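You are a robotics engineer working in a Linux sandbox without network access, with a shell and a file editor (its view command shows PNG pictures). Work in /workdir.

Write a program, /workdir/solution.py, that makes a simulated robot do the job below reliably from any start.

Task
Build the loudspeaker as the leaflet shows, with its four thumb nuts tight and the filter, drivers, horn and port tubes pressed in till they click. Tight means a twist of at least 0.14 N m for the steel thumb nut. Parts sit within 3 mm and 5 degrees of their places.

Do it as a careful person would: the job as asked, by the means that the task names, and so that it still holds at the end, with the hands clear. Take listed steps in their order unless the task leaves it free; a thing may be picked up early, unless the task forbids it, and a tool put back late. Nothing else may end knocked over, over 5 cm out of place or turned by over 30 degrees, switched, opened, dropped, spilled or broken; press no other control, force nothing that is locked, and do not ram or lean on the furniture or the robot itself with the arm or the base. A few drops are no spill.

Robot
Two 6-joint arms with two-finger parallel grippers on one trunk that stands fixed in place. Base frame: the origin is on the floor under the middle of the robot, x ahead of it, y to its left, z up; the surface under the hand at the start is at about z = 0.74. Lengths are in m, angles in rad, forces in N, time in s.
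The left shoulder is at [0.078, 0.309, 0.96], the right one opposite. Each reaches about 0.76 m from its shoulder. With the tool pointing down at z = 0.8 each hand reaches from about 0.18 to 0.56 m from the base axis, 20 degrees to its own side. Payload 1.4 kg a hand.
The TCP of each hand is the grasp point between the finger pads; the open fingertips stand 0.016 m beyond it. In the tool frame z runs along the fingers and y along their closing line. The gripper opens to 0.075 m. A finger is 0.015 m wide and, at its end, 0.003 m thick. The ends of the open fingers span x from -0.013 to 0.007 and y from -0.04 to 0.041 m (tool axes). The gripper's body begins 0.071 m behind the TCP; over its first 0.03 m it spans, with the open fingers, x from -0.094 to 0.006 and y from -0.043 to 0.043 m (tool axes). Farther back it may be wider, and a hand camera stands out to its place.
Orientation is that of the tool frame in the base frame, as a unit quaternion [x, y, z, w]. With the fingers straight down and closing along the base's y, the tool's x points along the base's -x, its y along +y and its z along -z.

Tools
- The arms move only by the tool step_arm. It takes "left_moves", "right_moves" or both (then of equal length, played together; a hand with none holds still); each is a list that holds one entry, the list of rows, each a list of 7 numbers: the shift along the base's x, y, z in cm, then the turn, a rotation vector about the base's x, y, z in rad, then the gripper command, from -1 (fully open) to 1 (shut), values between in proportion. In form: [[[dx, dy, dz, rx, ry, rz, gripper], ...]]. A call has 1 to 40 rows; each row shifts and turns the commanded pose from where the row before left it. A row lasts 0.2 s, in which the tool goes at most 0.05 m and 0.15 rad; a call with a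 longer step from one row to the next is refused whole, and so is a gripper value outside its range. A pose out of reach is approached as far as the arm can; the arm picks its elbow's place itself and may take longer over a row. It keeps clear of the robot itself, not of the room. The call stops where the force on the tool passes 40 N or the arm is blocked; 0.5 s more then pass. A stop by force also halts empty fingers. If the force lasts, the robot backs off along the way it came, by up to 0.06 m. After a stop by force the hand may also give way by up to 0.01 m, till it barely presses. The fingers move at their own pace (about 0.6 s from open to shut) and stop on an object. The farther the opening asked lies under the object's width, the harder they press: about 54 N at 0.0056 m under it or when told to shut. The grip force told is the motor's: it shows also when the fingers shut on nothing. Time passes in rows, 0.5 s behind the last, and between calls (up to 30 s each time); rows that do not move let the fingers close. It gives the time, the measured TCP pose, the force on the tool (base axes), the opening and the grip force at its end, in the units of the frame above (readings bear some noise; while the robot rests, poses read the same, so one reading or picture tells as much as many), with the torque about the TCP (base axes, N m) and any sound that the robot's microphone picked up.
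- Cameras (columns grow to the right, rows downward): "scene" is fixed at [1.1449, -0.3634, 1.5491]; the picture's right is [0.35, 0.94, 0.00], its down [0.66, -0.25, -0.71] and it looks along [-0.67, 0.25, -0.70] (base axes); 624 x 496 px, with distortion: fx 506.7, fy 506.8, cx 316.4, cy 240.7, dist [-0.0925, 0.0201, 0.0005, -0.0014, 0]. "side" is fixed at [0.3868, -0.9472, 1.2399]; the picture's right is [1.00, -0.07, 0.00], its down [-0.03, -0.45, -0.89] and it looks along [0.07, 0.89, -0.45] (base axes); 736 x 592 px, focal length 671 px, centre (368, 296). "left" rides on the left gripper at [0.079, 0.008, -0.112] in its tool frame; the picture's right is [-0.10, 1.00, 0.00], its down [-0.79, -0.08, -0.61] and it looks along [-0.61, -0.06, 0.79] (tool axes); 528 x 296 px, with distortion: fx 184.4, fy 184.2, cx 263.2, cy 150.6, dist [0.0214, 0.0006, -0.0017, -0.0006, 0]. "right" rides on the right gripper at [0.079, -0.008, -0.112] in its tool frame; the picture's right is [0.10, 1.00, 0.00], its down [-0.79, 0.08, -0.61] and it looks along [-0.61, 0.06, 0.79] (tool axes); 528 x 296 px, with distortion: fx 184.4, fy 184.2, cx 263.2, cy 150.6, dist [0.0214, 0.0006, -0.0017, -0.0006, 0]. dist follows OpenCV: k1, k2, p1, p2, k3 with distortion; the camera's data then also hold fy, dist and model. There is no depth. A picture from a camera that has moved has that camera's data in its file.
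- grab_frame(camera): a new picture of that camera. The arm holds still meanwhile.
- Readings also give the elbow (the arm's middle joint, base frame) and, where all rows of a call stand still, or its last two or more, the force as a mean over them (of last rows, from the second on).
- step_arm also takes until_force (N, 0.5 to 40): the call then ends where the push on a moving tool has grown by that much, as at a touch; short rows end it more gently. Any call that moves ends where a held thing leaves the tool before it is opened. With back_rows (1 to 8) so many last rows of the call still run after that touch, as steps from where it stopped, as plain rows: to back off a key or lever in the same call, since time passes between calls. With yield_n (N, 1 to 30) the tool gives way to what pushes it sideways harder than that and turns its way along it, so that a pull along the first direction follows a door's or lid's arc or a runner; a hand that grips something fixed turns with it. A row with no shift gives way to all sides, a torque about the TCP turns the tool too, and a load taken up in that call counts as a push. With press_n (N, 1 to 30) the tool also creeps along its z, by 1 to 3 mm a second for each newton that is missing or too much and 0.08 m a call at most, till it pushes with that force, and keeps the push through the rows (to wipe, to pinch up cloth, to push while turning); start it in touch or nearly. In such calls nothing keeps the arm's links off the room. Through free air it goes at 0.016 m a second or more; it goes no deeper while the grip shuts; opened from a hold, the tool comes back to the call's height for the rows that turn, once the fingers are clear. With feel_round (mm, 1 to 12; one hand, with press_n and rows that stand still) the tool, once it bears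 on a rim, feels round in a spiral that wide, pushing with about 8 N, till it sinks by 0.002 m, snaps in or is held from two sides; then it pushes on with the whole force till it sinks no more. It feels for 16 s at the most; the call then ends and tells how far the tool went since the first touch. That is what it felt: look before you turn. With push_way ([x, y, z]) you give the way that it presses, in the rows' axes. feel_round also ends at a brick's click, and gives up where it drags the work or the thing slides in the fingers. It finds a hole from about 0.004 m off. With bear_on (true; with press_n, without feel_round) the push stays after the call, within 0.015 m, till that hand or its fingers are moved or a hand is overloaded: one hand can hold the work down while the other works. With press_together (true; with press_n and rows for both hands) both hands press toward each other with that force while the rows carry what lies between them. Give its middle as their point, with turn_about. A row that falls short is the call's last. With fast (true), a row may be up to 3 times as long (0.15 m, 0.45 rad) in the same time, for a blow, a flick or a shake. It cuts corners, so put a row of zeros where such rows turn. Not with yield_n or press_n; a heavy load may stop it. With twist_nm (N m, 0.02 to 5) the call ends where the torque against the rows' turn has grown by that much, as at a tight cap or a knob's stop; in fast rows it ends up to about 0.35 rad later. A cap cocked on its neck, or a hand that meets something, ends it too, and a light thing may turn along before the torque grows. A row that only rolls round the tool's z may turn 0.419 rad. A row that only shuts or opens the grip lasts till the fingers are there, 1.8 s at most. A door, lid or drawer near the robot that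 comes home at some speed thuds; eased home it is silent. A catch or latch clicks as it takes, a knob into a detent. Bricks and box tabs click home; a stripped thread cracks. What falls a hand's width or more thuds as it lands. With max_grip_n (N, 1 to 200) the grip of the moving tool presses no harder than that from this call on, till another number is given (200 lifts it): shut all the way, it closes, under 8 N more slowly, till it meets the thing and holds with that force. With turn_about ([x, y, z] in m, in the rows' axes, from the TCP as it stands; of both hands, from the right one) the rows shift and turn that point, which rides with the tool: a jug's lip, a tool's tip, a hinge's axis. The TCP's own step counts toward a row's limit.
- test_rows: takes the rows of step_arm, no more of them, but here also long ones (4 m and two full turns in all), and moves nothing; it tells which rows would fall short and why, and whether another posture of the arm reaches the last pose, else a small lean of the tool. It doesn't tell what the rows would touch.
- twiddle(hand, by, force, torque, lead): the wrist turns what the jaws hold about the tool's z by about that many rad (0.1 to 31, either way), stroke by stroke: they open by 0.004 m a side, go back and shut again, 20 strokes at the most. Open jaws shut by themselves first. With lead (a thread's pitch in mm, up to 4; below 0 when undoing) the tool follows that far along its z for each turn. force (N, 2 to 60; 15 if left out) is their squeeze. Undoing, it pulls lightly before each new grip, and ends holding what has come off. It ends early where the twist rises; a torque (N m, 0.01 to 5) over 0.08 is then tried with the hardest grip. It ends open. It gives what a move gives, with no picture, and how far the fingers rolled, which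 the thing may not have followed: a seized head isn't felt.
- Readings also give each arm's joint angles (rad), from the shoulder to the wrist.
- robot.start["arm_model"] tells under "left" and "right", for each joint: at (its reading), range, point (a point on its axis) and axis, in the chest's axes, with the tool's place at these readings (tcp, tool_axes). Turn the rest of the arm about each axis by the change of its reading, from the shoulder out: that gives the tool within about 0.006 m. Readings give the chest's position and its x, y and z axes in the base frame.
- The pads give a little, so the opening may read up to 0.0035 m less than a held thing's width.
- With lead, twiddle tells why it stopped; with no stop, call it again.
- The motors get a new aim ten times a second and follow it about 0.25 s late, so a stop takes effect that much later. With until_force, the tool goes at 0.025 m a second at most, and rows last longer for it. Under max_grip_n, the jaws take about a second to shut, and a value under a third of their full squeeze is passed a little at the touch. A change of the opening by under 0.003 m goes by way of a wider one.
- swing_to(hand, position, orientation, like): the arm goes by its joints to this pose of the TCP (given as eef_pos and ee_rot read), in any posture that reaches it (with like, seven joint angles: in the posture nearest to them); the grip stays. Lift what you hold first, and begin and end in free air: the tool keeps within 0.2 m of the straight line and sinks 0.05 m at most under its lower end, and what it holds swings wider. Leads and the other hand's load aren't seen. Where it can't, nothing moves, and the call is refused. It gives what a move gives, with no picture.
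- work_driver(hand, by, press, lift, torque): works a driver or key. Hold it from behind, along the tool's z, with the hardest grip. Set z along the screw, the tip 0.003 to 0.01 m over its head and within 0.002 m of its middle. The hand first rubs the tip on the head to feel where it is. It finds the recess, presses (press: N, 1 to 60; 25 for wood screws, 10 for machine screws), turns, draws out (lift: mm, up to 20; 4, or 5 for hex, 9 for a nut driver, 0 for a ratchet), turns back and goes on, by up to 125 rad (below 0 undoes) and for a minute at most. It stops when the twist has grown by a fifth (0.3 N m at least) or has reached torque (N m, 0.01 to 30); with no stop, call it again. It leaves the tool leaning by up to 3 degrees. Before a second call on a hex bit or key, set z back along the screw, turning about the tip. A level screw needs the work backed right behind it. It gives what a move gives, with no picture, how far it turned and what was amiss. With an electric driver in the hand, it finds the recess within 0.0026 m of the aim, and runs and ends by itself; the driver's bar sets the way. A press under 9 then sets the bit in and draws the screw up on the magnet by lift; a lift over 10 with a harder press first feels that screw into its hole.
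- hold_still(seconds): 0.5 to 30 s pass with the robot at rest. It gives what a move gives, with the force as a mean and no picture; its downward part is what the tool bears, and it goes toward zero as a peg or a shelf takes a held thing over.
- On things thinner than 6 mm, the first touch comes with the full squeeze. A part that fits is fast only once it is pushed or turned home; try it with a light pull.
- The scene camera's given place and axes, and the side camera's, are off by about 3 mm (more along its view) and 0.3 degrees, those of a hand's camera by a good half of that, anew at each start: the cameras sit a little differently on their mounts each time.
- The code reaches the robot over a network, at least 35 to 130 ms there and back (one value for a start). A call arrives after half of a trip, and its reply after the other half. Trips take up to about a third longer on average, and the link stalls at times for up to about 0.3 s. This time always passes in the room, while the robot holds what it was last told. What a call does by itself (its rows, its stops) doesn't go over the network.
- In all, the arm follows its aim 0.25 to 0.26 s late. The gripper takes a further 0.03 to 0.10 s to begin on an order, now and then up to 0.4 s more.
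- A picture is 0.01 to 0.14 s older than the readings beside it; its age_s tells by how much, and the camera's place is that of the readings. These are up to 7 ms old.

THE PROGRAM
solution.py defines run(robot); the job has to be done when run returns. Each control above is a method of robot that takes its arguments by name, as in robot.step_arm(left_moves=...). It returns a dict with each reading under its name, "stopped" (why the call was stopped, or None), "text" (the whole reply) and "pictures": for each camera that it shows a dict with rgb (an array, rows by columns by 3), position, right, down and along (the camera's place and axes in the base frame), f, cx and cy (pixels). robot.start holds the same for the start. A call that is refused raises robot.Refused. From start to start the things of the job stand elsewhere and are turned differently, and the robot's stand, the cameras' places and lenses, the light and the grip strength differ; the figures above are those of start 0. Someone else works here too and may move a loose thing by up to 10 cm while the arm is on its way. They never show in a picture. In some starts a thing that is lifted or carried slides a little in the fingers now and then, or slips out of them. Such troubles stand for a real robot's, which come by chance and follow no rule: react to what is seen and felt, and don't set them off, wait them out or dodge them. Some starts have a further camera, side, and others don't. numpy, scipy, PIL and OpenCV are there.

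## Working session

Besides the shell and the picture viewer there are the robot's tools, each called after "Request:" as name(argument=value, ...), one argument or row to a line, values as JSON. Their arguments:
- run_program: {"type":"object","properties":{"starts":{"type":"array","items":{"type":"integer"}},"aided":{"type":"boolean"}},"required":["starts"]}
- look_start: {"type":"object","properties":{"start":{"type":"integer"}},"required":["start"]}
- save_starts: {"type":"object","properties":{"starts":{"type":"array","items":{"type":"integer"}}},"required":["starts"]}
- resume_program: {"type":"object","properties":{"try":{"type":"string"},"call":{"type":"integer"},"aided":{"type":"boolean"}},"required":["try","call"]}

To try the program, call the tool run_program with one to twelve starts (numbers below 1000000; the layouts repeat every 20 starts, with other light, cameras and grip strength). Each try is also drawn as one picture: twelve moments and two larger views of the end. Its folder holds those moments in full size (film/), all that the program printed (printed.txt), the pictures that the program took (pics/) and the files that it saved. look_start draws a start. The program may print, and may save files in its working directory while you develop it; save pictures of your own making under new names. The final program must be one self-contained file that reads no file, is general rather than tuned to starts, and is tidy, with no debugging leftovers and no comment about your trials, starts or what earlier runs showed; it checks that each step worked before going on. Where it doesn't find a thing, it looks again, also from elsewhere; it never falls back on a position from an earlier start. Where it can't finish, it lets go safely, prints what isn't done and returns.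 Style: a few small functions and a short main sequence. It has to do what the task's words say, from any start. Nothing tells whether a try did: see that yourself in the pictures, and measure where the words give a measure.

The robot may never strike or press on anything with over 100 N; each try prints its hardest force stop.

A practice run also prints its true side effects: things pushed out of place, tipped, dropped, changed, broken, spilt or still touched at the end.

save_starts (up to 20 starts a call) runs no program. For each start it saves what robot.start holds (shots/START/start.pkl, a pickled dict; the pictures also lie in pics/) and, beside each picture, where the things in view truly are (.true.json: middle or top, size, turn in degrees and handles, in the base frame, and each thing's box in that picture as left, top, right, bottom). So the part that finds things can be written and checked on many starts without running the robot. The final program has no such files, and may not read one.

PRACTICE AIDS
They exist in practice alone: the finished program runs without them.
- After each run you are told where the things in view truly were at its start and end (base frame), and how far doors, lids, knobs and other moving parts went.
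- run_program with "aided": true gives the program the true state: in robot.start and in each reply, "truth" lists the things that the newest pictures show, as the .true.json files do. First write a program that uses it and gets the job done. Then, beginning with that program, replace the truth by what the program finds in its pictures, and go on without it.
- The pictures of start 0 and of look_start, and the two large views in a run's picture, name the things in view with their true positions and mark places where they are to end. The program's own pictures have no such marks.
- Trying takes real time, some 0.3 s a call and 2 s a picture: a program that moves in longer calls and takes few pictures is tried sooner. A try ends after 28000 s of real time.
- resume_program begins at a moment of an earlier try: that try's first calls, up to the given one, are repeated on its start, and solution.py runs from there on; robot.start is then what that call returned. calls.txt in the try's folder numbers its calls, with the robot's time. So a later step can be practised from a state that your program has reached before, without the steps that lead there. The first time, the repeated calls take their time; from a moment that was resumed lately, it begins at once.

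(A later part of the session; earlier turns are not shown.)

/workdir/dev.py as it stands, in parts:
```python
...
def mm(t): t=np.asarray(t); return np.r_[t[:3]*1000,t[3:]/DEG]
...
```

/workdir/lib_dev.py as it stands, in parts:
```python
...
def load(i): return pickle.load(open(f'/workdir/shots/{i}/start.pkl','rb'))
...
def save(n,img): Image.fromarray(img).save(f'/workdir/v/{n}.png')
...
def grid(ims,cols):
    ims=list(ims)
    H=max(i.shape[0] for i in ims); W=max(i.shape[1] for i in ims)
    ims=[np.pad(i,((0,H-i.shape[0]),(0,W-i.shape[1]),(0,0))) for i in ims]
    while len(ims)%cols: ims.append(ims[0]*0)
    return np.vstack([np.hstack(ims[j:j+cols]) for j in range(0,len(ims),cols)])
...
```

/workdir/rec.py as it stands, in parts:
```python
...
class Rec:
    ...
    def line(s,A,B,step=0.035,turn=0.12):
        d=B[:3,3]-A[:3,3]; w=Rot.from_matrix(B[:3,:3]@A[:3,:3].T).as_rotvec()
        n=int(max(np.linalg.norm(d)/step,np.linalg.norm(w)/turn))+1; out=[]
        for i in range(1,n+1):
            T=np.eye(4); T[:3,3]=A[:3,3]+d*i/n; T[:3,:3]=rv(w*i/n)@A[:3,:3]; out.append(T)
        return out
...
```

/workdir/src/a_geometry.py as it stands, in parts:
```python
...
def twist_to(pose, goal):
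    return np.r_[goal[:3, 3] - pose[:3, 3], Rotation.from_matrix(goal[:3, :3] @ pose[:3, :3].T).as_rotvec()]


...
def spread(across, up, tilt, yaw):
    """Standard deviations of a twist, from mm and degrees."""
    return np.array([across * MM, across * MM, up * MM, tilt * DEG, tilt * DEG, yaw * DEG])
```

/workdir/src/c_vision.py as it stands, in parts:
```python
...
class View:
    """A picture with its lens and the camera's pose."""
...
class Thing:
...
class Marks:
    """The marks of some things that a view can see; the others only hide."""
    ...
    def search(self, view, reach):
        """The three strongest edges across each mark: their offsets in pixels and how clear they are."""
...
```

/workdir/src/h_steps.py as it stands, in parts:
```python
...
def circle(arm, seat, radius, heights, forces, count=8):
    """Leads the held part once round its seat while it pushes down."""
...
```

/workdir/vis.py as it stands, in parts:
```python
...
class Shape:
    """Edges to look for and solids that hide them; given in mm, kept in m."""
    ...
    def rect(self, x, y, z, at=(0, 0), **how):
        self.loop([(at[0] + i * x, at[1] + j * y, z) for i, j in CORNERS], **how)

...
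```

```bash
cd /workdir; cat > t.py <<'E'
from dev import *
from scipy.optimize import minimize
from lib_dev import save,grid,lab
def view(d):
    v=View.__new__(View); v.image=d[0].astype(np.float32); v.focal,v.centre,v.dist,v.pose,v.clear=d[1:]; return v
def cham(a,b,h,c):
    s=Shape(); s.rect(a-c,b-c,h); s.rect(a-c,b-c,0); s.box((c-a,c-b,0),(a-c,b-c,h))
    s.box((-a,c-b,c),(a,b-c,h-c)); s.box((c-a,-b,c),(a-c,b,h-c))
    for k in (1,-1):
        for z in (c,h-c):
            s.line((k*a,c-b,z),(k*a,b-c,z)); s.line((c-a,k*b,z),(a-c,k*b,z))
    return s
name=sys.argv[1]
S=pickle.load(open(f'/tmp/{name}.pkl','rb'))
S=[(r,n,view(d),p) for r,n,d,p in S]
S=S[::3] if name=='pad' else S
D=np.diag(np.r_[spread(.2,.2,.03,.03),spread(1,.3,.1,1)]**2)
def cost(x,show=False):
    sh=cham(*x); tot=0; ims=[]; E=[]
    for r,n,v,p in S:
        w=copy(v); t=Thing(name,p,sh); fit(w,[t],D,(2.5,))
        m=Marks(w,[t]); o,c=m.search(w,2); tot+=(m.weight@(c*np.exp(-.5*(o/.6)**2)).max(1))/m.weight.sum(); E.append(mm(twist_to(p,t.pose)))
        if show and len(ims)<8:
            c=m.pixels.mean(0).astype(int); raw=cv2.resize(v.image.astype(np.uint8),None,fx=3,fy=3,interpolation=cv2.INTER_CUBIC)
            for q in m.pixels[::2]: cv2.circle(raw,tuple(int(x) for x in ((q+.5)*3-.5)*16),12,(255,0,0),-1,cv2.LINE_AA,4)
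            x0=np.clip(c[0]*3-195,0,528*3-390); y0=np.clip(c[1]*3-230,0,296*3-460); ims.append(np.ascontiguousarray(raw[y0:y0+460,x0:x0+390][::-1,::-1]))
    if show: save(name,grid(ims,4)); print(np.median(E,0),np.std(E,0))
    return -tot/len(S)
x0=np.array([25,50,16,3.5] if name=='pad' else [30,18,25,1.2])
r=minimize(cost,x0,method='Nelder-Mead',options=dict(maxfev=90,initial_simplex=np.vstack([x0,x0+np.eye(4)*.6]),xatol=.05,fatol=.001))
print(name,np.round(r.x,2).tolist(),r.fun,cost(x0)); cost(r.x,True)
E
python t.py pad > f1.txt & python t.py filter > f2.txt; wait; cat f1.txt f2.txt; python - <<'E'
from lib_dev import *
save('a',np.vstack([np.array(Image.open(f'/workdir/v/{n}.png'))[:460] for n in ('pad','filter')]))
E
```

```text
pad [25.17, 50.06, 19.75, 3.82] -0.6279350154626074 -0.3406501873684963
[-0.1 -0.6  0.2 -0.   0.  -0.1] [0.5 0.6 0.3 0.1 0.  0.4]
filter [29.9, 17.7, 24.88, 0.06] -0.7275782314916899 -0.501361215571419
[ 0.8  0.4  0.1 -0.   0.   0.4] [0.6 0.3 0.1 0.  0.  0.3]
```

View /workdir/v/a.png

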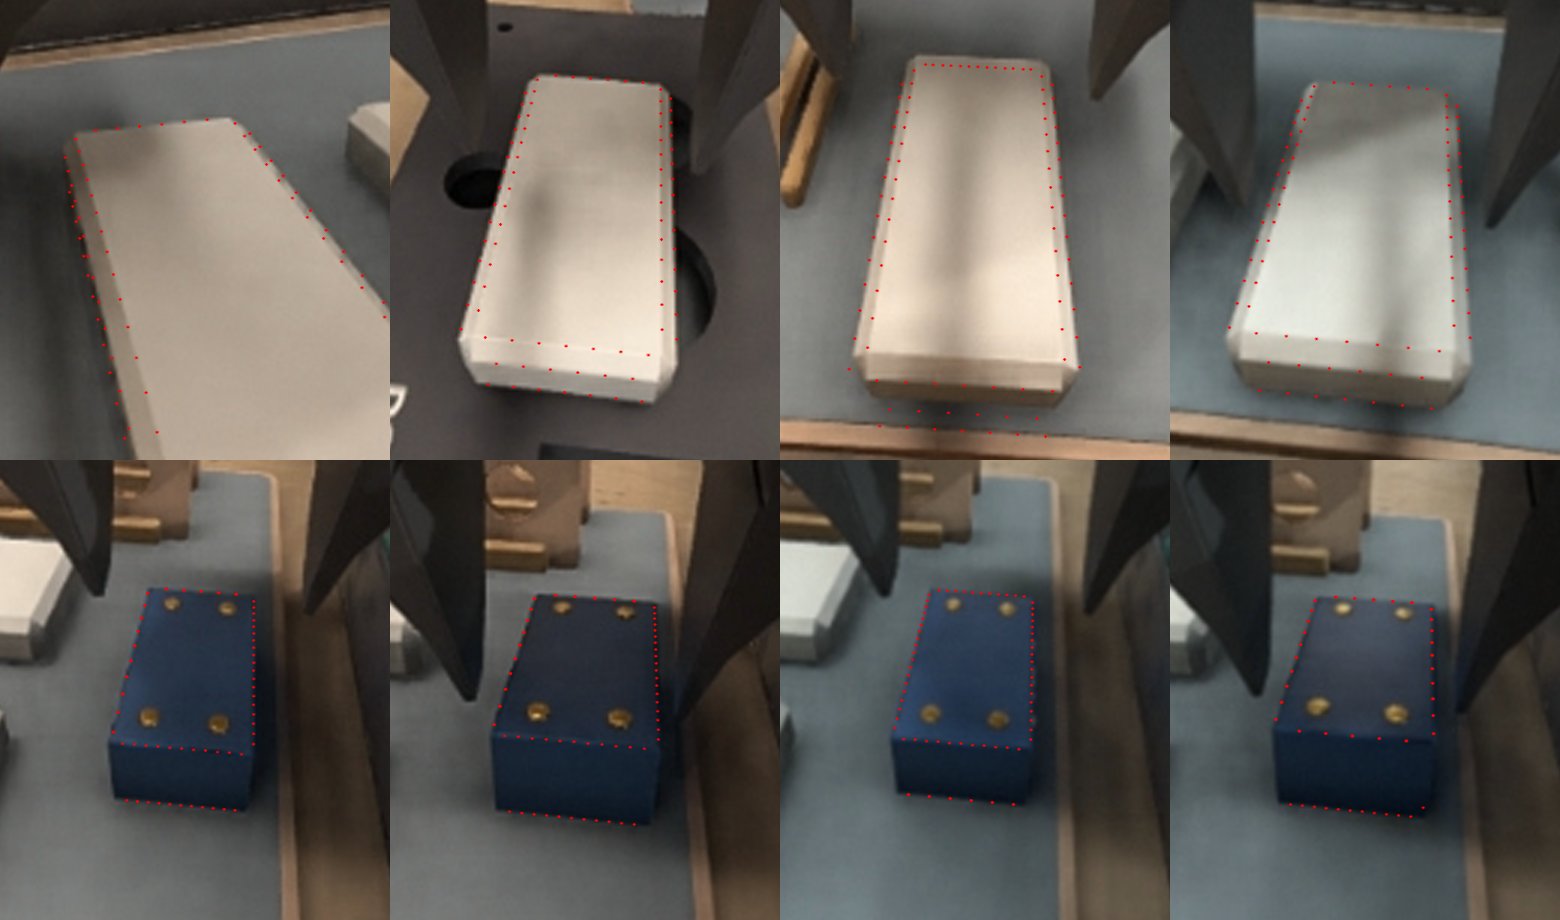

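```bash
cd /workdir; ls; wc -l src/*.py; cat src/a_geometry.py src/b_shapes.py src/c_vision.py
```

```text
__pycache__
dev.py
dim.pkl
events.py
exp.py
f1.txt
f2.txt
feas.py
fing.pkl
fing2.pkl
fr.py
free.pkl
freefit.py
jerr.py
jl.py
kin.py
lib_dev.py
mock.py
old
ov.py
pics
poses.pkl
rec.py
replay.py
runs
shapes.py
shots
solution.py
src
start0
t.py
t2.py
tracing.py
v
vis.py
   73 src/a_geometry.py
  214 src/b_shapes.py
  245 src/c_vision.py
  266 src/d_arm.py
  102 src/e_bench.py
  117 src/f_plan.py
  219 src/h_steps.py
 1236 total
"""Builds the loudspeaker of the leaflet.

The hand cameras match the edges of known shapes. Each picture refines both the places of the parts
and a model of the arm's own errors. Parts are set in by sight and touch, and each step is checked.
"""
from copy import copy
from dataclasses import dataclass
from functools import cached_property

import cv2
import numpy as np
from scipy.linalg import block_diag
from scipy.spatial.transform import Rotation

MM, DEG = 0.001, np.pi / 180
CORNERS = [(1, 1), (-1, 1), (-1, -1), (1, -1)]


class Trouble(Exception):
    """A step did not work."""


# ---------------------------------------------------------------- poses (4 x 4) and twists (shift, turn)

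def turn(vector):
    return cv2.Rodrigues(np.array(vector, float))[0]


def frame(position=(0, 0, 0), rotation=np.eye(3)):
    pose = np.eye(4)
    pose[:3, :3], pose[:3, 3] = rotation, position
    return pose


def flat(x, y, z, yaw=0.0):
    return frame((x, y, z), turn((0, 0, yaw)))


def inverse(pose):
    return frame(-pose[:3, :3].T @ pose[:3, 3], pose[:3, :3].T)


def apply(pose, points):
    return np.asarray(points) @ pose[:3, :3].T + pose[:3, 3]


def nudged(pose, twist):
    return frame(pose[:3, 3] + twist[:3], turn(twist[3:]) @ pose[:3, :3])


def raised(pose, height):
    return frame((0, 0, height)) @ pose


def twist_to(pose, goal):
    return np.r_[goal[:3, 3] - pose[:3, 3], Rotation.from_matrix(goal[:3, :3] @ pose[:3, :3].T).as_rotvec()]


def yaw_of(pose):
    return np.arctan2(pose[1, 0], pose[0, 0])


def size(vector):
    return float(np.linalg.norm(vector))


def least_squares(matrix, vector):
    return np.linalg.solve(matrix.T @ matrix + 1e-6 * np.eye(6), matrix.T @ vector)


def spread(across, up, tilt, yaw):
    """Standard deviations of a twist, from mm and degrees."""
    return np.array([across * MM, across * MM, up * MM, tilt * DEG, tilt * DEG, yaw * DEG])
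# ---------------------------------------------------------------- shapes

EDGE, DARK_LINE = 0, 1


class Shape:
    """Edges to look for and solids that hide them; given in mm from the middle of the foot, kept in m."""

    def __init__(self, step=3.0):
        self.step, self.marks = step, np.zeros((0, 8))
        self.boxes, self.drums, self.limbs, self.fitted = [], [], [], []

    def add(self, points, tangents, kind, weight):
        n = len(points)
        self.marks = np.vstack([self.marks, np.c_[points * MM, tangents * self.step * MM, [kind] * n, [weight] * n]])

    def line(self, a, b, kind=EDGE, weight=1.0):
        a, b = np.array(a, float), np.array(b, float)
        n = max(int(size(b - a) / self.step + 0.37) - 1, 1)
        self.add(a + np.outer(np.arange(1, n + 1) / (n + 1), b - a), np.tile((b - a) / size(b - a), (n, 1)), kind, weight)

    def path(self, corners, **how):
        for a, b in zip(corners, corners[1:]):
            self.line(a, b, **how)

    def rect(self, x, y, z, at=(0, 0), **how):
        self.path([(at[0] + i * x, at[1] + j * y, z) for i, j in CORNERS + CORNERS[:1]], **how)

    def uprights(self, x, y, z0, z1, **how):
        for i, j in CORNERS:
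            self.line((i * x, j * y, z0), (i * x, j * y, z1), **how)

    def ring(self, centre, radius, n, axes=(0, 1), weight=1.0):
        angle = np.arange(n)[:, None] * 2 * np.pi / n
        u, v = np.eye(3)[list(axes)]
        self.add(centre + radius * (np.cos(angle) * u + np.sin(angle) * v), np.cos(angle) * v - np.sin(angle) * u, EDGE, weight)

    def box(self, a, b):
        self.boxes.append(((np.minimum(a, b) + 0.3) * MM, (np.maximum(a, b) - 0.3) * MM))

    def drum(self, radius, z0, z1, at=(0, 0), limbs=0, weight=1.0):
        self.drums.append(np.array([*at, radius - 0.3, z0 + 0.3, z1 - 0.3]) * MM)
        self.limbs += [[at[0] * MM, at[1] * MM, z * MM, radius * MM, weight] for z in np.linspace(z0, z1, limbs + 2)[1:-1]]

    def outline(self, eye):
        """The marks as seen from eye, with the sides of the drums and the parts fitted to this one."""
        marks = [self.marks]
        if self.limbs:
            limbs = np.array(self.limbs * 2)
            to_eye = eye[:2] - limbs[:, :2]
            half = np.arccos(np.minimum(limbs[:, 3] / np.linalg.norm(to_eye, axis=1), 1))
            angle = np.arctan2(to_eye[:, 1], to_eye[:, 0]) + half * np.repeat([1, -1], len(self.limbs))
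            xy = limbs[:, :2] + limbs[:, 3:4] * np.c_[np.cos(angle), np.sin(angle)]
            marks.append(np.c_[xy, limbs[:, 2], [[0, 0, self.step * MM, EDGE]] * len(xy), limbs[:, 4]])
        for shape, pose in self.fitted:
            own = shape.outline(apply(inverse(pose), eye))
            marks.append(np.c_[apply(pose, own[:, :3]), own[:, 3:6] @ pose[:3, :3].T, own[:, 6:]])
        return np.vstack(marks)

    def hides(self, pose, eye, points):
        eye, points = apply(inverse(pose), eye), apply(inverse(pose), points)
        way = points - eye + 1e-12
        hidden = np.zeros(len(points), bool)
        for low, high in self.boxes:
            a, b = (low - eye) / way, (high - eye) / way
            hidden |= np.minimum(a, b).max(1).clip(0) < np.minimum(np.maximum(a, b).min(1), 1)
        for x, y, radius, z0, z1 in self.drums:
            off, level = eye[:2] - (x, y), (way[:, :2] ** 2).sum(1)
            middle = -(way[:, :2] @ off) / level
            half = np.sqrt(np.maximum(middle ** 2 - (off @ off - radius ** 2) / level, 0))
            a, b = (z0 - eye[2]) / way[:, 2], (z1 - eye[2]) / way[:, 2]
            hidden |= np.maximum(middle - half, np.minimum(a, b)).clip(0) < np.minimum(middle + half, np.maximum(a, b)).clip(None, 1)
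        for shape, place in self.fitted:
            hidden |= shape.hides(place, eye, points)
        return hidden

    def distance(self, pose, points):
        """How far each point is from the solids; below zero inside."""
        points = apply(inverse(pose), points)
        outside = [np.maximum(low - points, points - high) for low, high in self.boxes]
        outside += [np.c_[np.hypot(points[:, 0] - x, points[:, 1] - y) - radius, np.maximum(z0 - points[:, 2], points[:, 2] - z1)]
                    for x, y, radius, z0, z1 in self.drums]
        return np.min([np.ones(len(points))] + [np.linalg.norm(d.clip(0), axis=1) + d.max(1).clip(None, 0) for d in outside]
                      + [shape.distance(place, points) for shape, place in self.fitted], axis=0)


def cabinet_shape():
    s, top = Shape(4), 77.5
    s.rect(65, 200, top)
    s.rect(65, 200, 0, weight=0.3)
    s.uprights(65, 200, 0, top, weight=0.5)
    s.path([(-65, -65, 36.2), (-65, 65, 36.2), (-65, 65, 52.7), (-65, -65, 52.7), (-65, -65, 36.2)])
    s.rect(52.4, 187.4, 12.2, weight=0.3)
    s.rect(31.5, 19.85, 14.1, kind=DARK_LINE, weight=2)
    s.box((-65, -200, 0), (65, 200, 12.2))
    for k in (1, -1):
        s.line((k * 52.4, -171.8, top), (k * 52.4, 171.8, top))
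        s.line((-36.7, k * 187.4, top), (36.7, k * 187.4, top))
        s.box((k * 52.4, -200, 0), (k * 65, 200, top))
        s.box((-65, k * 187.4, 0), (65, k * 200, top))
    for i, j in CORNERS:
        post = [(i * 52.4, j * 171.8), (i * 36.7, j * 171.8), (i * 36.7, j * 187.4)]
        s.path([(*xy, top) for xy in post])
        for xy in post:
            s.line((*xy, 12.2), (*xy, top), weight=0.5)
        s.box((*post[0], 0), (*post[2], top))
        s.drum(2.55, top, 95, (i * 46.2, j * 181), limbs=4, weight=0.5)
        for y in (24.2, 29.1, 34.8, 39.7):
            s.line((i * 46, j * y, 12.2), (i * 46, j * y, 58), weight=0.3)
    return s


def baffle_shape():
    s = Shape(4)
    s.rect(65, 200, 9)
    s.rect(65, 200, 0)
    s.box((-65, -200, 0), (65, 200, 9))
    s.rect(20.2, 20.2, 9, at=(16, 0))
    for i, j in CORNERS:
        s.ring((i * 46, j * 181, 9), 3.3, 8)
    for j in (1, -1):
        s.ring((16, j * 63, 9), 22.7, 32)
        s.ring((16, j * 125, 9), 22.7, 32)
        s.ring((-36, j * 94, 9), 12.1, 20)
    return s


def tray_shape(x, y, outward):
    """A tray, and the room beyond it, where other things stand."""
    s = Shape(5)
    s.rect(x, y, 8)
    s.box((-300, outward * (y + 27), 0), (300, outward * 400, 100))
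    return s


def block_shape(x, y, z, foot=1.0):
    s = Shape()
    s.rect(x, y, z)
    s.rect(x, y, 0, weight=foot)
    s.uprights(x, y, 0, z, weight=foot)
    s.box((-x, -y, 0), (x, y, z))
    return s


def brace_shape():
    s = block_shape(3, 52.5, 63.4)
    for i, j in CORNERS:
        s.ring((3 * i, 25 * j, 31.3), 11, 20, axes=(1, 2))
    return s


def nut_shape():
    s = Shape()
    s.ring((0, 0, 12.55), 10.75, 24)
    s.ring((0, 0, 12.55), 2.7, 8)
    s.ring((0, 0, 0), 10.75, 24, weight=0.5)
    s.drum(10.75, 0, 12.55, limbs=3)
    return s


def driver_shape():
    s = Shape()
    s.ring((0, 0, 44.25), 26.95, 48)
    s.ring((0, 0, 44.25), 22.1, 48)
    s.ring((0, 0, 35.85), 26.95, 48)
    s.ring((0, 0, 0), 18.3, 32, weight=0.5)
    s.drum(26.95, 35.85, 44.25, limbs=2)
    s.drum(18.3, 0, 15, limbs=4)
    s.drum(19, 15, 35.85)
    return s


def horn_shape():
    s = Shape()
    s.rect(25, 25, 44)
    s.rect(25, 25, 35.6)
    s.uprights(25, 25, 35.6, 44)
    s.box((-25, -25, 35.6), (25, 25, 44))
    s.drum(15, 0, 35.6)
    return s


def port_shape():
    s = Shape()
    s.ring((0, 0, 43.25), 16.1, 32)
    s.ring((0, 0, 43.25), 11.5, 24, weight=0.3)
    s.ring((0, 0, 35.4), 16.1, 32)
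    s.ring((0, 0, 0), 11.55, 24)
    s.drum(16.1, 35.4, 43.25, limbs=2)
    s.drum(11.55, 0, 35.4, limbs=10)
    return s


SHAPES = {'cabinet': cabinet_shape(), 'baffle': baffle_shape(), 'filter': block_shape(29.8, 17.9, 25.1),
          'brace': brace_shape(), 'pad': block_shape(25.4, 50.2, 15.7, foot=0.3), 'nut': nut_shape(),
          'driver': driver_shape(), 'horn': horn_shape(), 'port': port_shape(),
          'right tray': tray_shape(145.5, 92.6, -1), 'left tray': tray_shape(136, 90.8, 1)}

# The two fingers as their camera sees them: x, y outward from the pad, z in the tool's frame, in mm.
FINGERS = {-1: [(-45.4, 2.3, -30.1), (-7.5, 0.3, 13.2), (4, 1.2, 17.3), (7, 2.4, 11.8), (8, 6.6, -15.6), (7.2, 22.7, -51.9), (5.1, 24.3, -68.6)],
           1: [(-44.6, 1.4, -30.8), (-7.1, -0.2, 13.9), (3.4, 0.8, 17.2), (6.6, 1.5, 12.8), (7.7, 5.5, -15), (7.9, 22.7, -56.3), (4.7, 25.7, -61.5)]}



def hand_balls(opening):
    """Balls that fill the hand and the room that it needs around it: x, y, z and radius in the tool's frame, in m."""
    def chain(*balls):
        return np.vstack([np.linspace(a, b, int(size(np.subtract(a, b)) / 7) + 2) for a, b in zip(balls, balls[1:])])

    finger = chain((-93, 22, -54, 3), (-70, 16, -45, 3), (-45, 10, -30, 2), (-7.5, 3, 13, 0), (4.5, 3, 16, 0), (7, 3, 11, 0),
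                   (7, 6, -15, 1), (7, 22, -52, 2), (7, 23, -70, 3), (-93, 22, -70, 3)) + (0, opening / 2 / MM, 0, 0)
    body = chain((0, 37, -77, 8), (0, -37, -77, 8), (-88, -37, -77, 8), (-88, 37, -77, 8))
    camera = np.vstack([chain((0, 0, -125, 16), (70, 0, -125, 16)), [(87, -8, -122, 22), (87, 8, -122, 22)]])
    return np.vstack([finger, finger * (1, -1, 1, 1), body, camera]) * MM
# ---------------------------------------------------------------- matching shapes to pictures

CELL = 0.0025   # of the grid on which things are sought


class View:
    """A picture with its lens and the camera's pose."""

    def __init__(self, picture):
        self.image = picture['rgb'].astype(np.float32)
        self.focal = np.array([picture['f'], picture.get('fy', picture['f'])])
        self.centre = np.array([picture['cx'], picture['cy']]) - 0.4
        self.dist = np.array(picture.get('dist', np.zeros(5)), float)
        axes = np.array([picture['right'], picture['down'], picture['along']]).T
        self.pose = frame(picture['position'], Rotation.from_matrix(axes).as_matrix())
        self.clear = np.zeros(self.image.shape[:2], np.uint8)
        self.clear[3:-3, 3:-3] = 1

    def project(self, points, pose=None):
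        local = apply(inverse(self.pose if pose is None else pose), points)
        x, y = ((local[..., i] / np.maximum(local[..., 2], 1e-3)).clip(-2, 2) for i in (0, 1))
        k1, k2, p1, p2, _ = self.dist
        r = x * x + y * y
        gain = 1 + k1 * r + k2 * r * r
        bent = [x * gain + 2 * p1 * x * y + p2 * (r + 2 * x * x), y * gain + p1 * (r + 2 * y * y) + 2 * p2 * x * y]
        return np.where(local[..., 2:] > 0.01, np.stack(bent, -1) * self.focal + self.centre, -9)

    def index(self, pixels):
        height, width = self.clear.shape
        return (pixels[..., 1] + 0.5).clip(0, height - 1).astype(int), (pixels[..., 0] + 0.5).clip(0, width - 1).astype(int)

    def is_clear(self, pixels):
        return self.clear[self.index(pixels)] > 0

    def cover(self, pixels):
        corners = pixels.round().astype(np.int32)
        cv2.fillPoly(self.clear, [corners], 0)
        cv2.polylines(self.clear, [corners], True, 0, 4)

    def sample(self, pixels):
        return cv2.remap(self.image, pixels.astype(np.float32), None, cv2.INTER_CUBIC, borderMode=cv2.BORDER_REPLICATE)

    @cached_property
    def edges(self):
        """For eight directions, how much each pixel looks like an edge across that way."""
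        image = cv2.GaussianBlur(self.image, (0, 0), 0.7)
        gx, gy = (cv2.Sobel(image, cv2.CV_32F, i, 1 - i) / 8 for i in (1, 0))
        level = (image.mean(2) + 40) ** 2
        xx, xy, yy = ((a * b).sum(2) / level for a, b in ((gx, gx), (gx, gy), (gy, gy)))
        angle, power = np.arctan2(2 * xy, xx - yy) / 2, xx + yy
        power = power / (power + 0.04 ** 2 + cv2.GaussianBlur(power, (0, 0), 2)) * self.clear
        maps = [cv2.GaussianBlur(power * np.cos(angle - np.float32(k * np.pi / 8)) ** 8, (0, 0), 1.4) for k in range(8)]
        return np.array([m - cv2.blur(m, (21, 21)) for m in maps]) * self.clear


class Thing:
    def __init__(self, name, pose, shape=None):
        self.name, self.pose, self.shape = name, pose, shape or SHAPES[name]

    def shift(self, twist):
        self.pose = nudged(self.pose, twist)


class Marks:
    """The marks of some things that a view can see; the others only hide."""

    def __init__(self, view, things, others=()):
        eye = view.pose[:3, 3]
        marks = [t.shape.outline(apply(inverse(t.pose), eye)) for t in things]
        owner = np.repeat(np.arange(len(things)), [len(m) for m in marks])
        points = np.vstack([apply(t.pose, m[:, :3]) for t, m in zip(things, marks)])
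        tangents = np.vstack([m[:, 3:6] @ t.pose[:3, :3].T for t, m in zip(things, marks)])
        pixels = view.project(points)
        seen = np.flatnonzero(view.is_clear(pixels))
        for thing in [*things, *others]:
            seen = seen[~thing.shape.hides(thing.pose, eye, points[seen])]
        marks = np.vstack(marks)[seen]
        self.owner, self.local, self.kind = owner[seen], marks[:, :3], marks[:, 6]
        self.points, self.pixels = points[seen], pixels[seen]
        along = view.project(self.points + tangents[seen]) - self.pixels
        length = np.linalg.norm(along, axis=1) + 1e-9
        self.along = along / length[:, None]
        self.normal = self.along[:, ::-1] * (1, -1)
        self.weight = marks[:, 7] * np.minimum(length / 3, 1)
        self.trust = np.zeros(len(seen))

    def search(self, view, reach):
        """The three strongest edges across each mark: their offsets in pixels and how clear they are."""
        steps = np.arange(-reach - 2.5, reach + 2.51, 0.5)
        across = self.pixels[:, None] + steps[:, None] * self.normal[:, None]
        colour = sum(view.sample(across + k * self.along[:, None]) for k in (-1, 0, 1)) / 3
        grey = colour.mean(2)
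        edge = np.linalg.norm(colour[:, 5:-3] - colour[:, 3:-5], axis=2)
        line = (np.minimum(grey[:, 8:], grey[:, :-8]) * 0.2 + (grey[:, 8:] + grey[:, :-8]) * 0.4 - grey[:, 4:-4]).clip(0)
        strength = np.where(self.kind[:, None] == EDGE, edge, line) / (grey[:, 4:-4] + 40)
        left, mid, right = strength[:, :-2], strength[:, 1:-1], strength[:, 2:]
        peak = mid * ((mid > left) & (mid >= right) & view.is_clear(across[:, 5:-5]))
        offset = steps[5:-5] + (0.25 * (right - left) / np.maximum(2 * mid - left - right, 1e-6)).clip(-1, 1)
        best = np.argsort(-peak, axis=1)[:, :3]
        peak = np.take_along_axis(peak, best, 1)
        return np.take_along_axis(offset, best, 1), peak ** 2 / (peak ** 2 + 0.08 ** 2) * (peak / (peak[:, :1] + 1e-6)) ** 0.5

    def match(self, owner=None):
        """The share of the marks that lie on an edge, and how many there are."""
        weight = self.weight if owner is None else self.weight * (self.owner == owner)
        return float(weight @ self.trust / (weight.sum() + 1e-9)), float(weight.sum())


def fit(view, things, doubt, reaches=(6, 2.5), others=(), prior=None):
    """Moves the camera and the things till their marks lie on the picture's edges.

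    doubt is the covariance of their twists about the prior poses. The marks come back with the new one."""
    bodies = [view, *things]
    prior, stiff = prior or [b.pose for b in bodies], np.linalg.inv(doubt)
    for reach in reaches:
        marks = Marks(view, things, others)
        marks.doubt = doubt
        if not len(marks.owner):
            break
        offsets, clarity = marks.search(view, reach)
        rows = np.arange(len(marks.owner))[:, None]
        for sigma in np.geomspace(reach * 0.6, max(reach * 0.15, 0.45), 6):
            poses = np.array([t.pose for t in things])[marks.owner]
            arms = np.einsum('nij,nj->ni', poses[:, :3, :3], marks.local)
            points = arms + poses[:, :3, 3]
            errors = offsets - ((view.project(points) - marks.pixels) * marks.normal).sum(1)[:, None]
            odds = clarity * np.exp(-0.5 * (errors / sigma) ** 2)
            marks.trust = odds.sum(1) / (odds.sum(1) + 0.1)
            error = (odds * errors).sum(1) / (odds.sum(1) + 1e-9)
            local = apply(inverse(view.pose), points)
            n = marks.normal * view.focal / local[:, 2:]
            pull = np.c_[n, -(n * local[:, :2]).sum(1) / local[:, 2]] @ view.pose[:3, :3].T
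            slope = np.zeros((len(points), len(stiff)))
            slope[:, :6] = -np.c_[pull, np.cross(points - view.pose[:3, 3], pull)]
            slope[rows, 6 + 6 * marks.owner[:, None] + np.arange(6)] = np.c_[pull, np.cross(arms, pull)]
            weight = marks.trust * marks.weight / (sigma + 0.4) ** 2
            info = slope.T * weight @ slope + stiff
            home = np.concatenate([twist_to(b.pose, p) for b, p in zip(bodies, prior)])
            step = np.linalg.solve(info, slope.T @ (weight * error) + stiff @ home)
            for body, twist in zip(bodies, step.reshape(-1, 6)):
                body.pose = nudged(body.pose, twist)
        marks.doubt = np.linalg.inv(info)
    marks.moved = np.concatenate([twist_to(p, b.pose) for b, p in zip(bodies, prior)])
    return marks


def direction(vectors):
    """Which of eight directions, the sign aside."""
    return (np.arctan2(vectors[..., 1], vectors[..., 0]) * 8 / np.pi).round().astype(int) % 8


def best_aim(view, things, span, pivot):
    """The camera's pose, turned about the pivot by up to span, at which the things' edges match best."""
    marks = Marks(view, things)
    pick = slice(None, None, len(marks.owner) // 300 + 1)

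    def turned(w):
        return frame(pivot) @ frame(rotation=turn(view.pose[:3, :3] @ w)) @ frame(-pivot) @ view.pose

    flow = np.array([view.project(marks.points[pick], turned(w * 0.01)) - marks.pixels[pick] for w in np.eye(3)]) / 0.01
    fine, coarse = np.arange(-span, span, 0.008), np.arange(-span, span, 0.016)
    grid = np.stack(np.meshgrid(fine, fine, coarse), -1).reshape(-1, 3).astype(np.float32)
    pixels = marks.pixels[pick].astype(np.float32) + np.tensordot(grid, flow.astype(np.float32), 1)
    return turned(grid[(view.edges[(direction(marks.normal[pick]), *view.index(pixels))] @ marks.weight[pick]).argmax()])


def plane_maps(views, cells):
    """For eight directions, how much each cell of a plane looks like an edge that way in the views."""
    total, count = np.zeros((8, *cells.shape[:2]), np.float32), 0.4
    for view in views:
        pixels = view.project(cells).astype(np.float32)
        dx, dy = np.gradient(pixels, axis=(0, 1))
        weight = view.is_clear(pixels) * np.abs(dx[..., 0] * dy[..., 1] - dx[..., 1] * dy[..., 0]).clip(0, 3)
        for k in range(8):
            along = dx * np.float32(np.cos(k * np.pi / 8)) + dy * np.float32(np.sin(k * np.pi / 8))
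            total[k] += weight * view.edges[((direction(along) + 4) % 8, *view.index(pixels))]
        count = count + weight
    return total / count


def candidates(views, shape, folds, ground, half):
    """The poses on a rectangle of ground, the best first, at which the views show the outline of a shape's top."""
    height = shape.marks[:, 2].max()
    top = shape.marks[shape.marks[:, 2] == height]
    top = top[::len(top) // 90 + 1]
    radius = np.linalg.norm(top[:, :2], axis=1).max()
    border, (rows, columns) = int(radius / CELL) + 2, (2 * np.array(half) / CELL).astype(int)
    i, j = np.mgrid[-border:rows + border, -border:columns + border]
    maps = plane_maps(views, apply(ground, np.dstack([(i - rows / 2) * CELL, (j - columns / 2) * CELL, 0 * i + height])))
    best, best_yaw = np.zeros((rows, columns), np.float32), np.zeros((rows, columns))
    for yaw in np.arange(-np.pi / folds, np.pi / folds, 1.5 * CELL / radius):
        spin, score = turn((0, 0, yaw)).T, np.zeros_like(best)
        for (i, j, _), way in zip((top[:, :3] @ spin / CELL).round().astype(int) + border, direction(top[:, 3:6] @ spin)):
            score += maps[way, i:i + rows, j:j + columns]
        best_yaw[score > best] = yaw
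        best = np.maximum(best, score)
    peaks = np.argwhere((best == cv2.dilate(best, np.ones((7, 7)))) & (best > 0))
    return [(best[i, j] / len(top), ground @ flat((i - rows / 2) * CELL, (j - columns / 2) * CELL, 0, best_yaw[i, j]))
            for i, j in sorted(peaks, key=lambda cell: -best[tuple(cell)])]


def likeness(views, thing, others):
    """Slides a thing over its ground till it fits the views that show it best; how well it then matches them."""
    doubt = np.diag(np.r_[spread(0.7, 0.7, 0.15, 0.15), spread(3, 0.05, 0.02, 3)] ** 2)
    views = sorted(views, key=lambda view: Marks(view, [thing], others).weight.sum())[-3:]
    matches, weights = np.array([fit(copy(view), [thing], doubt, (3.5, 2), others).match() for view in views]).T
    return matches @ weights / (weights.sum() + 5)


class Belief:
    """The joint covariance of the arms' errors and the things' poses; a Kalman filter."""

    def __init__(self):
        self.cov, self.slots = np.zeros((0, 0)), {}

    def reset(self, member, deviations):
        if member not in self.slots:
            self.slots[member] = len(self.cov) + np.arange(len(deviations))
            self.cov = block_diag(self.cov, np.diag(deviations))
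        self.fade(self.slots[member], 0, deviations)

    def fade(self, slots, keep, deviations):
        self.cov[slots] *= keep
        self.cov[:, slots] *= keep
        self.cov[slots, slots] += deviations ** 2

    def loosen(self, member, deviations):
        self.fade(self.slots[member], 1, deviations)

    def link(self, arm, camera_link, things):
        """How the twists of a camera and of some things follow from the whole state."""
        link = np.zeros((6 + 6 * len(things), len(self.cov)))
        link[:6, self.slots[arm]] = camera_link
        for i, thing in enumerate(things, 1):
            if thing in self.slots:
                link[6 * i + np.arange(6), self.slots[thing]] = 1
        return link

    def learn(self, link, doubt, marks):
        gain = np.linalg.solve(doubt, link @ self.cov).T
        self.cov = self.cov - gain @ (doubt - marks.doubt) @ gain.T
        self.cov = (self.cov + self.cov.T) / 2
        step = gain @ marks.moved
        for member, slots in self.slots.items():
            member.shift(step[slots])
```

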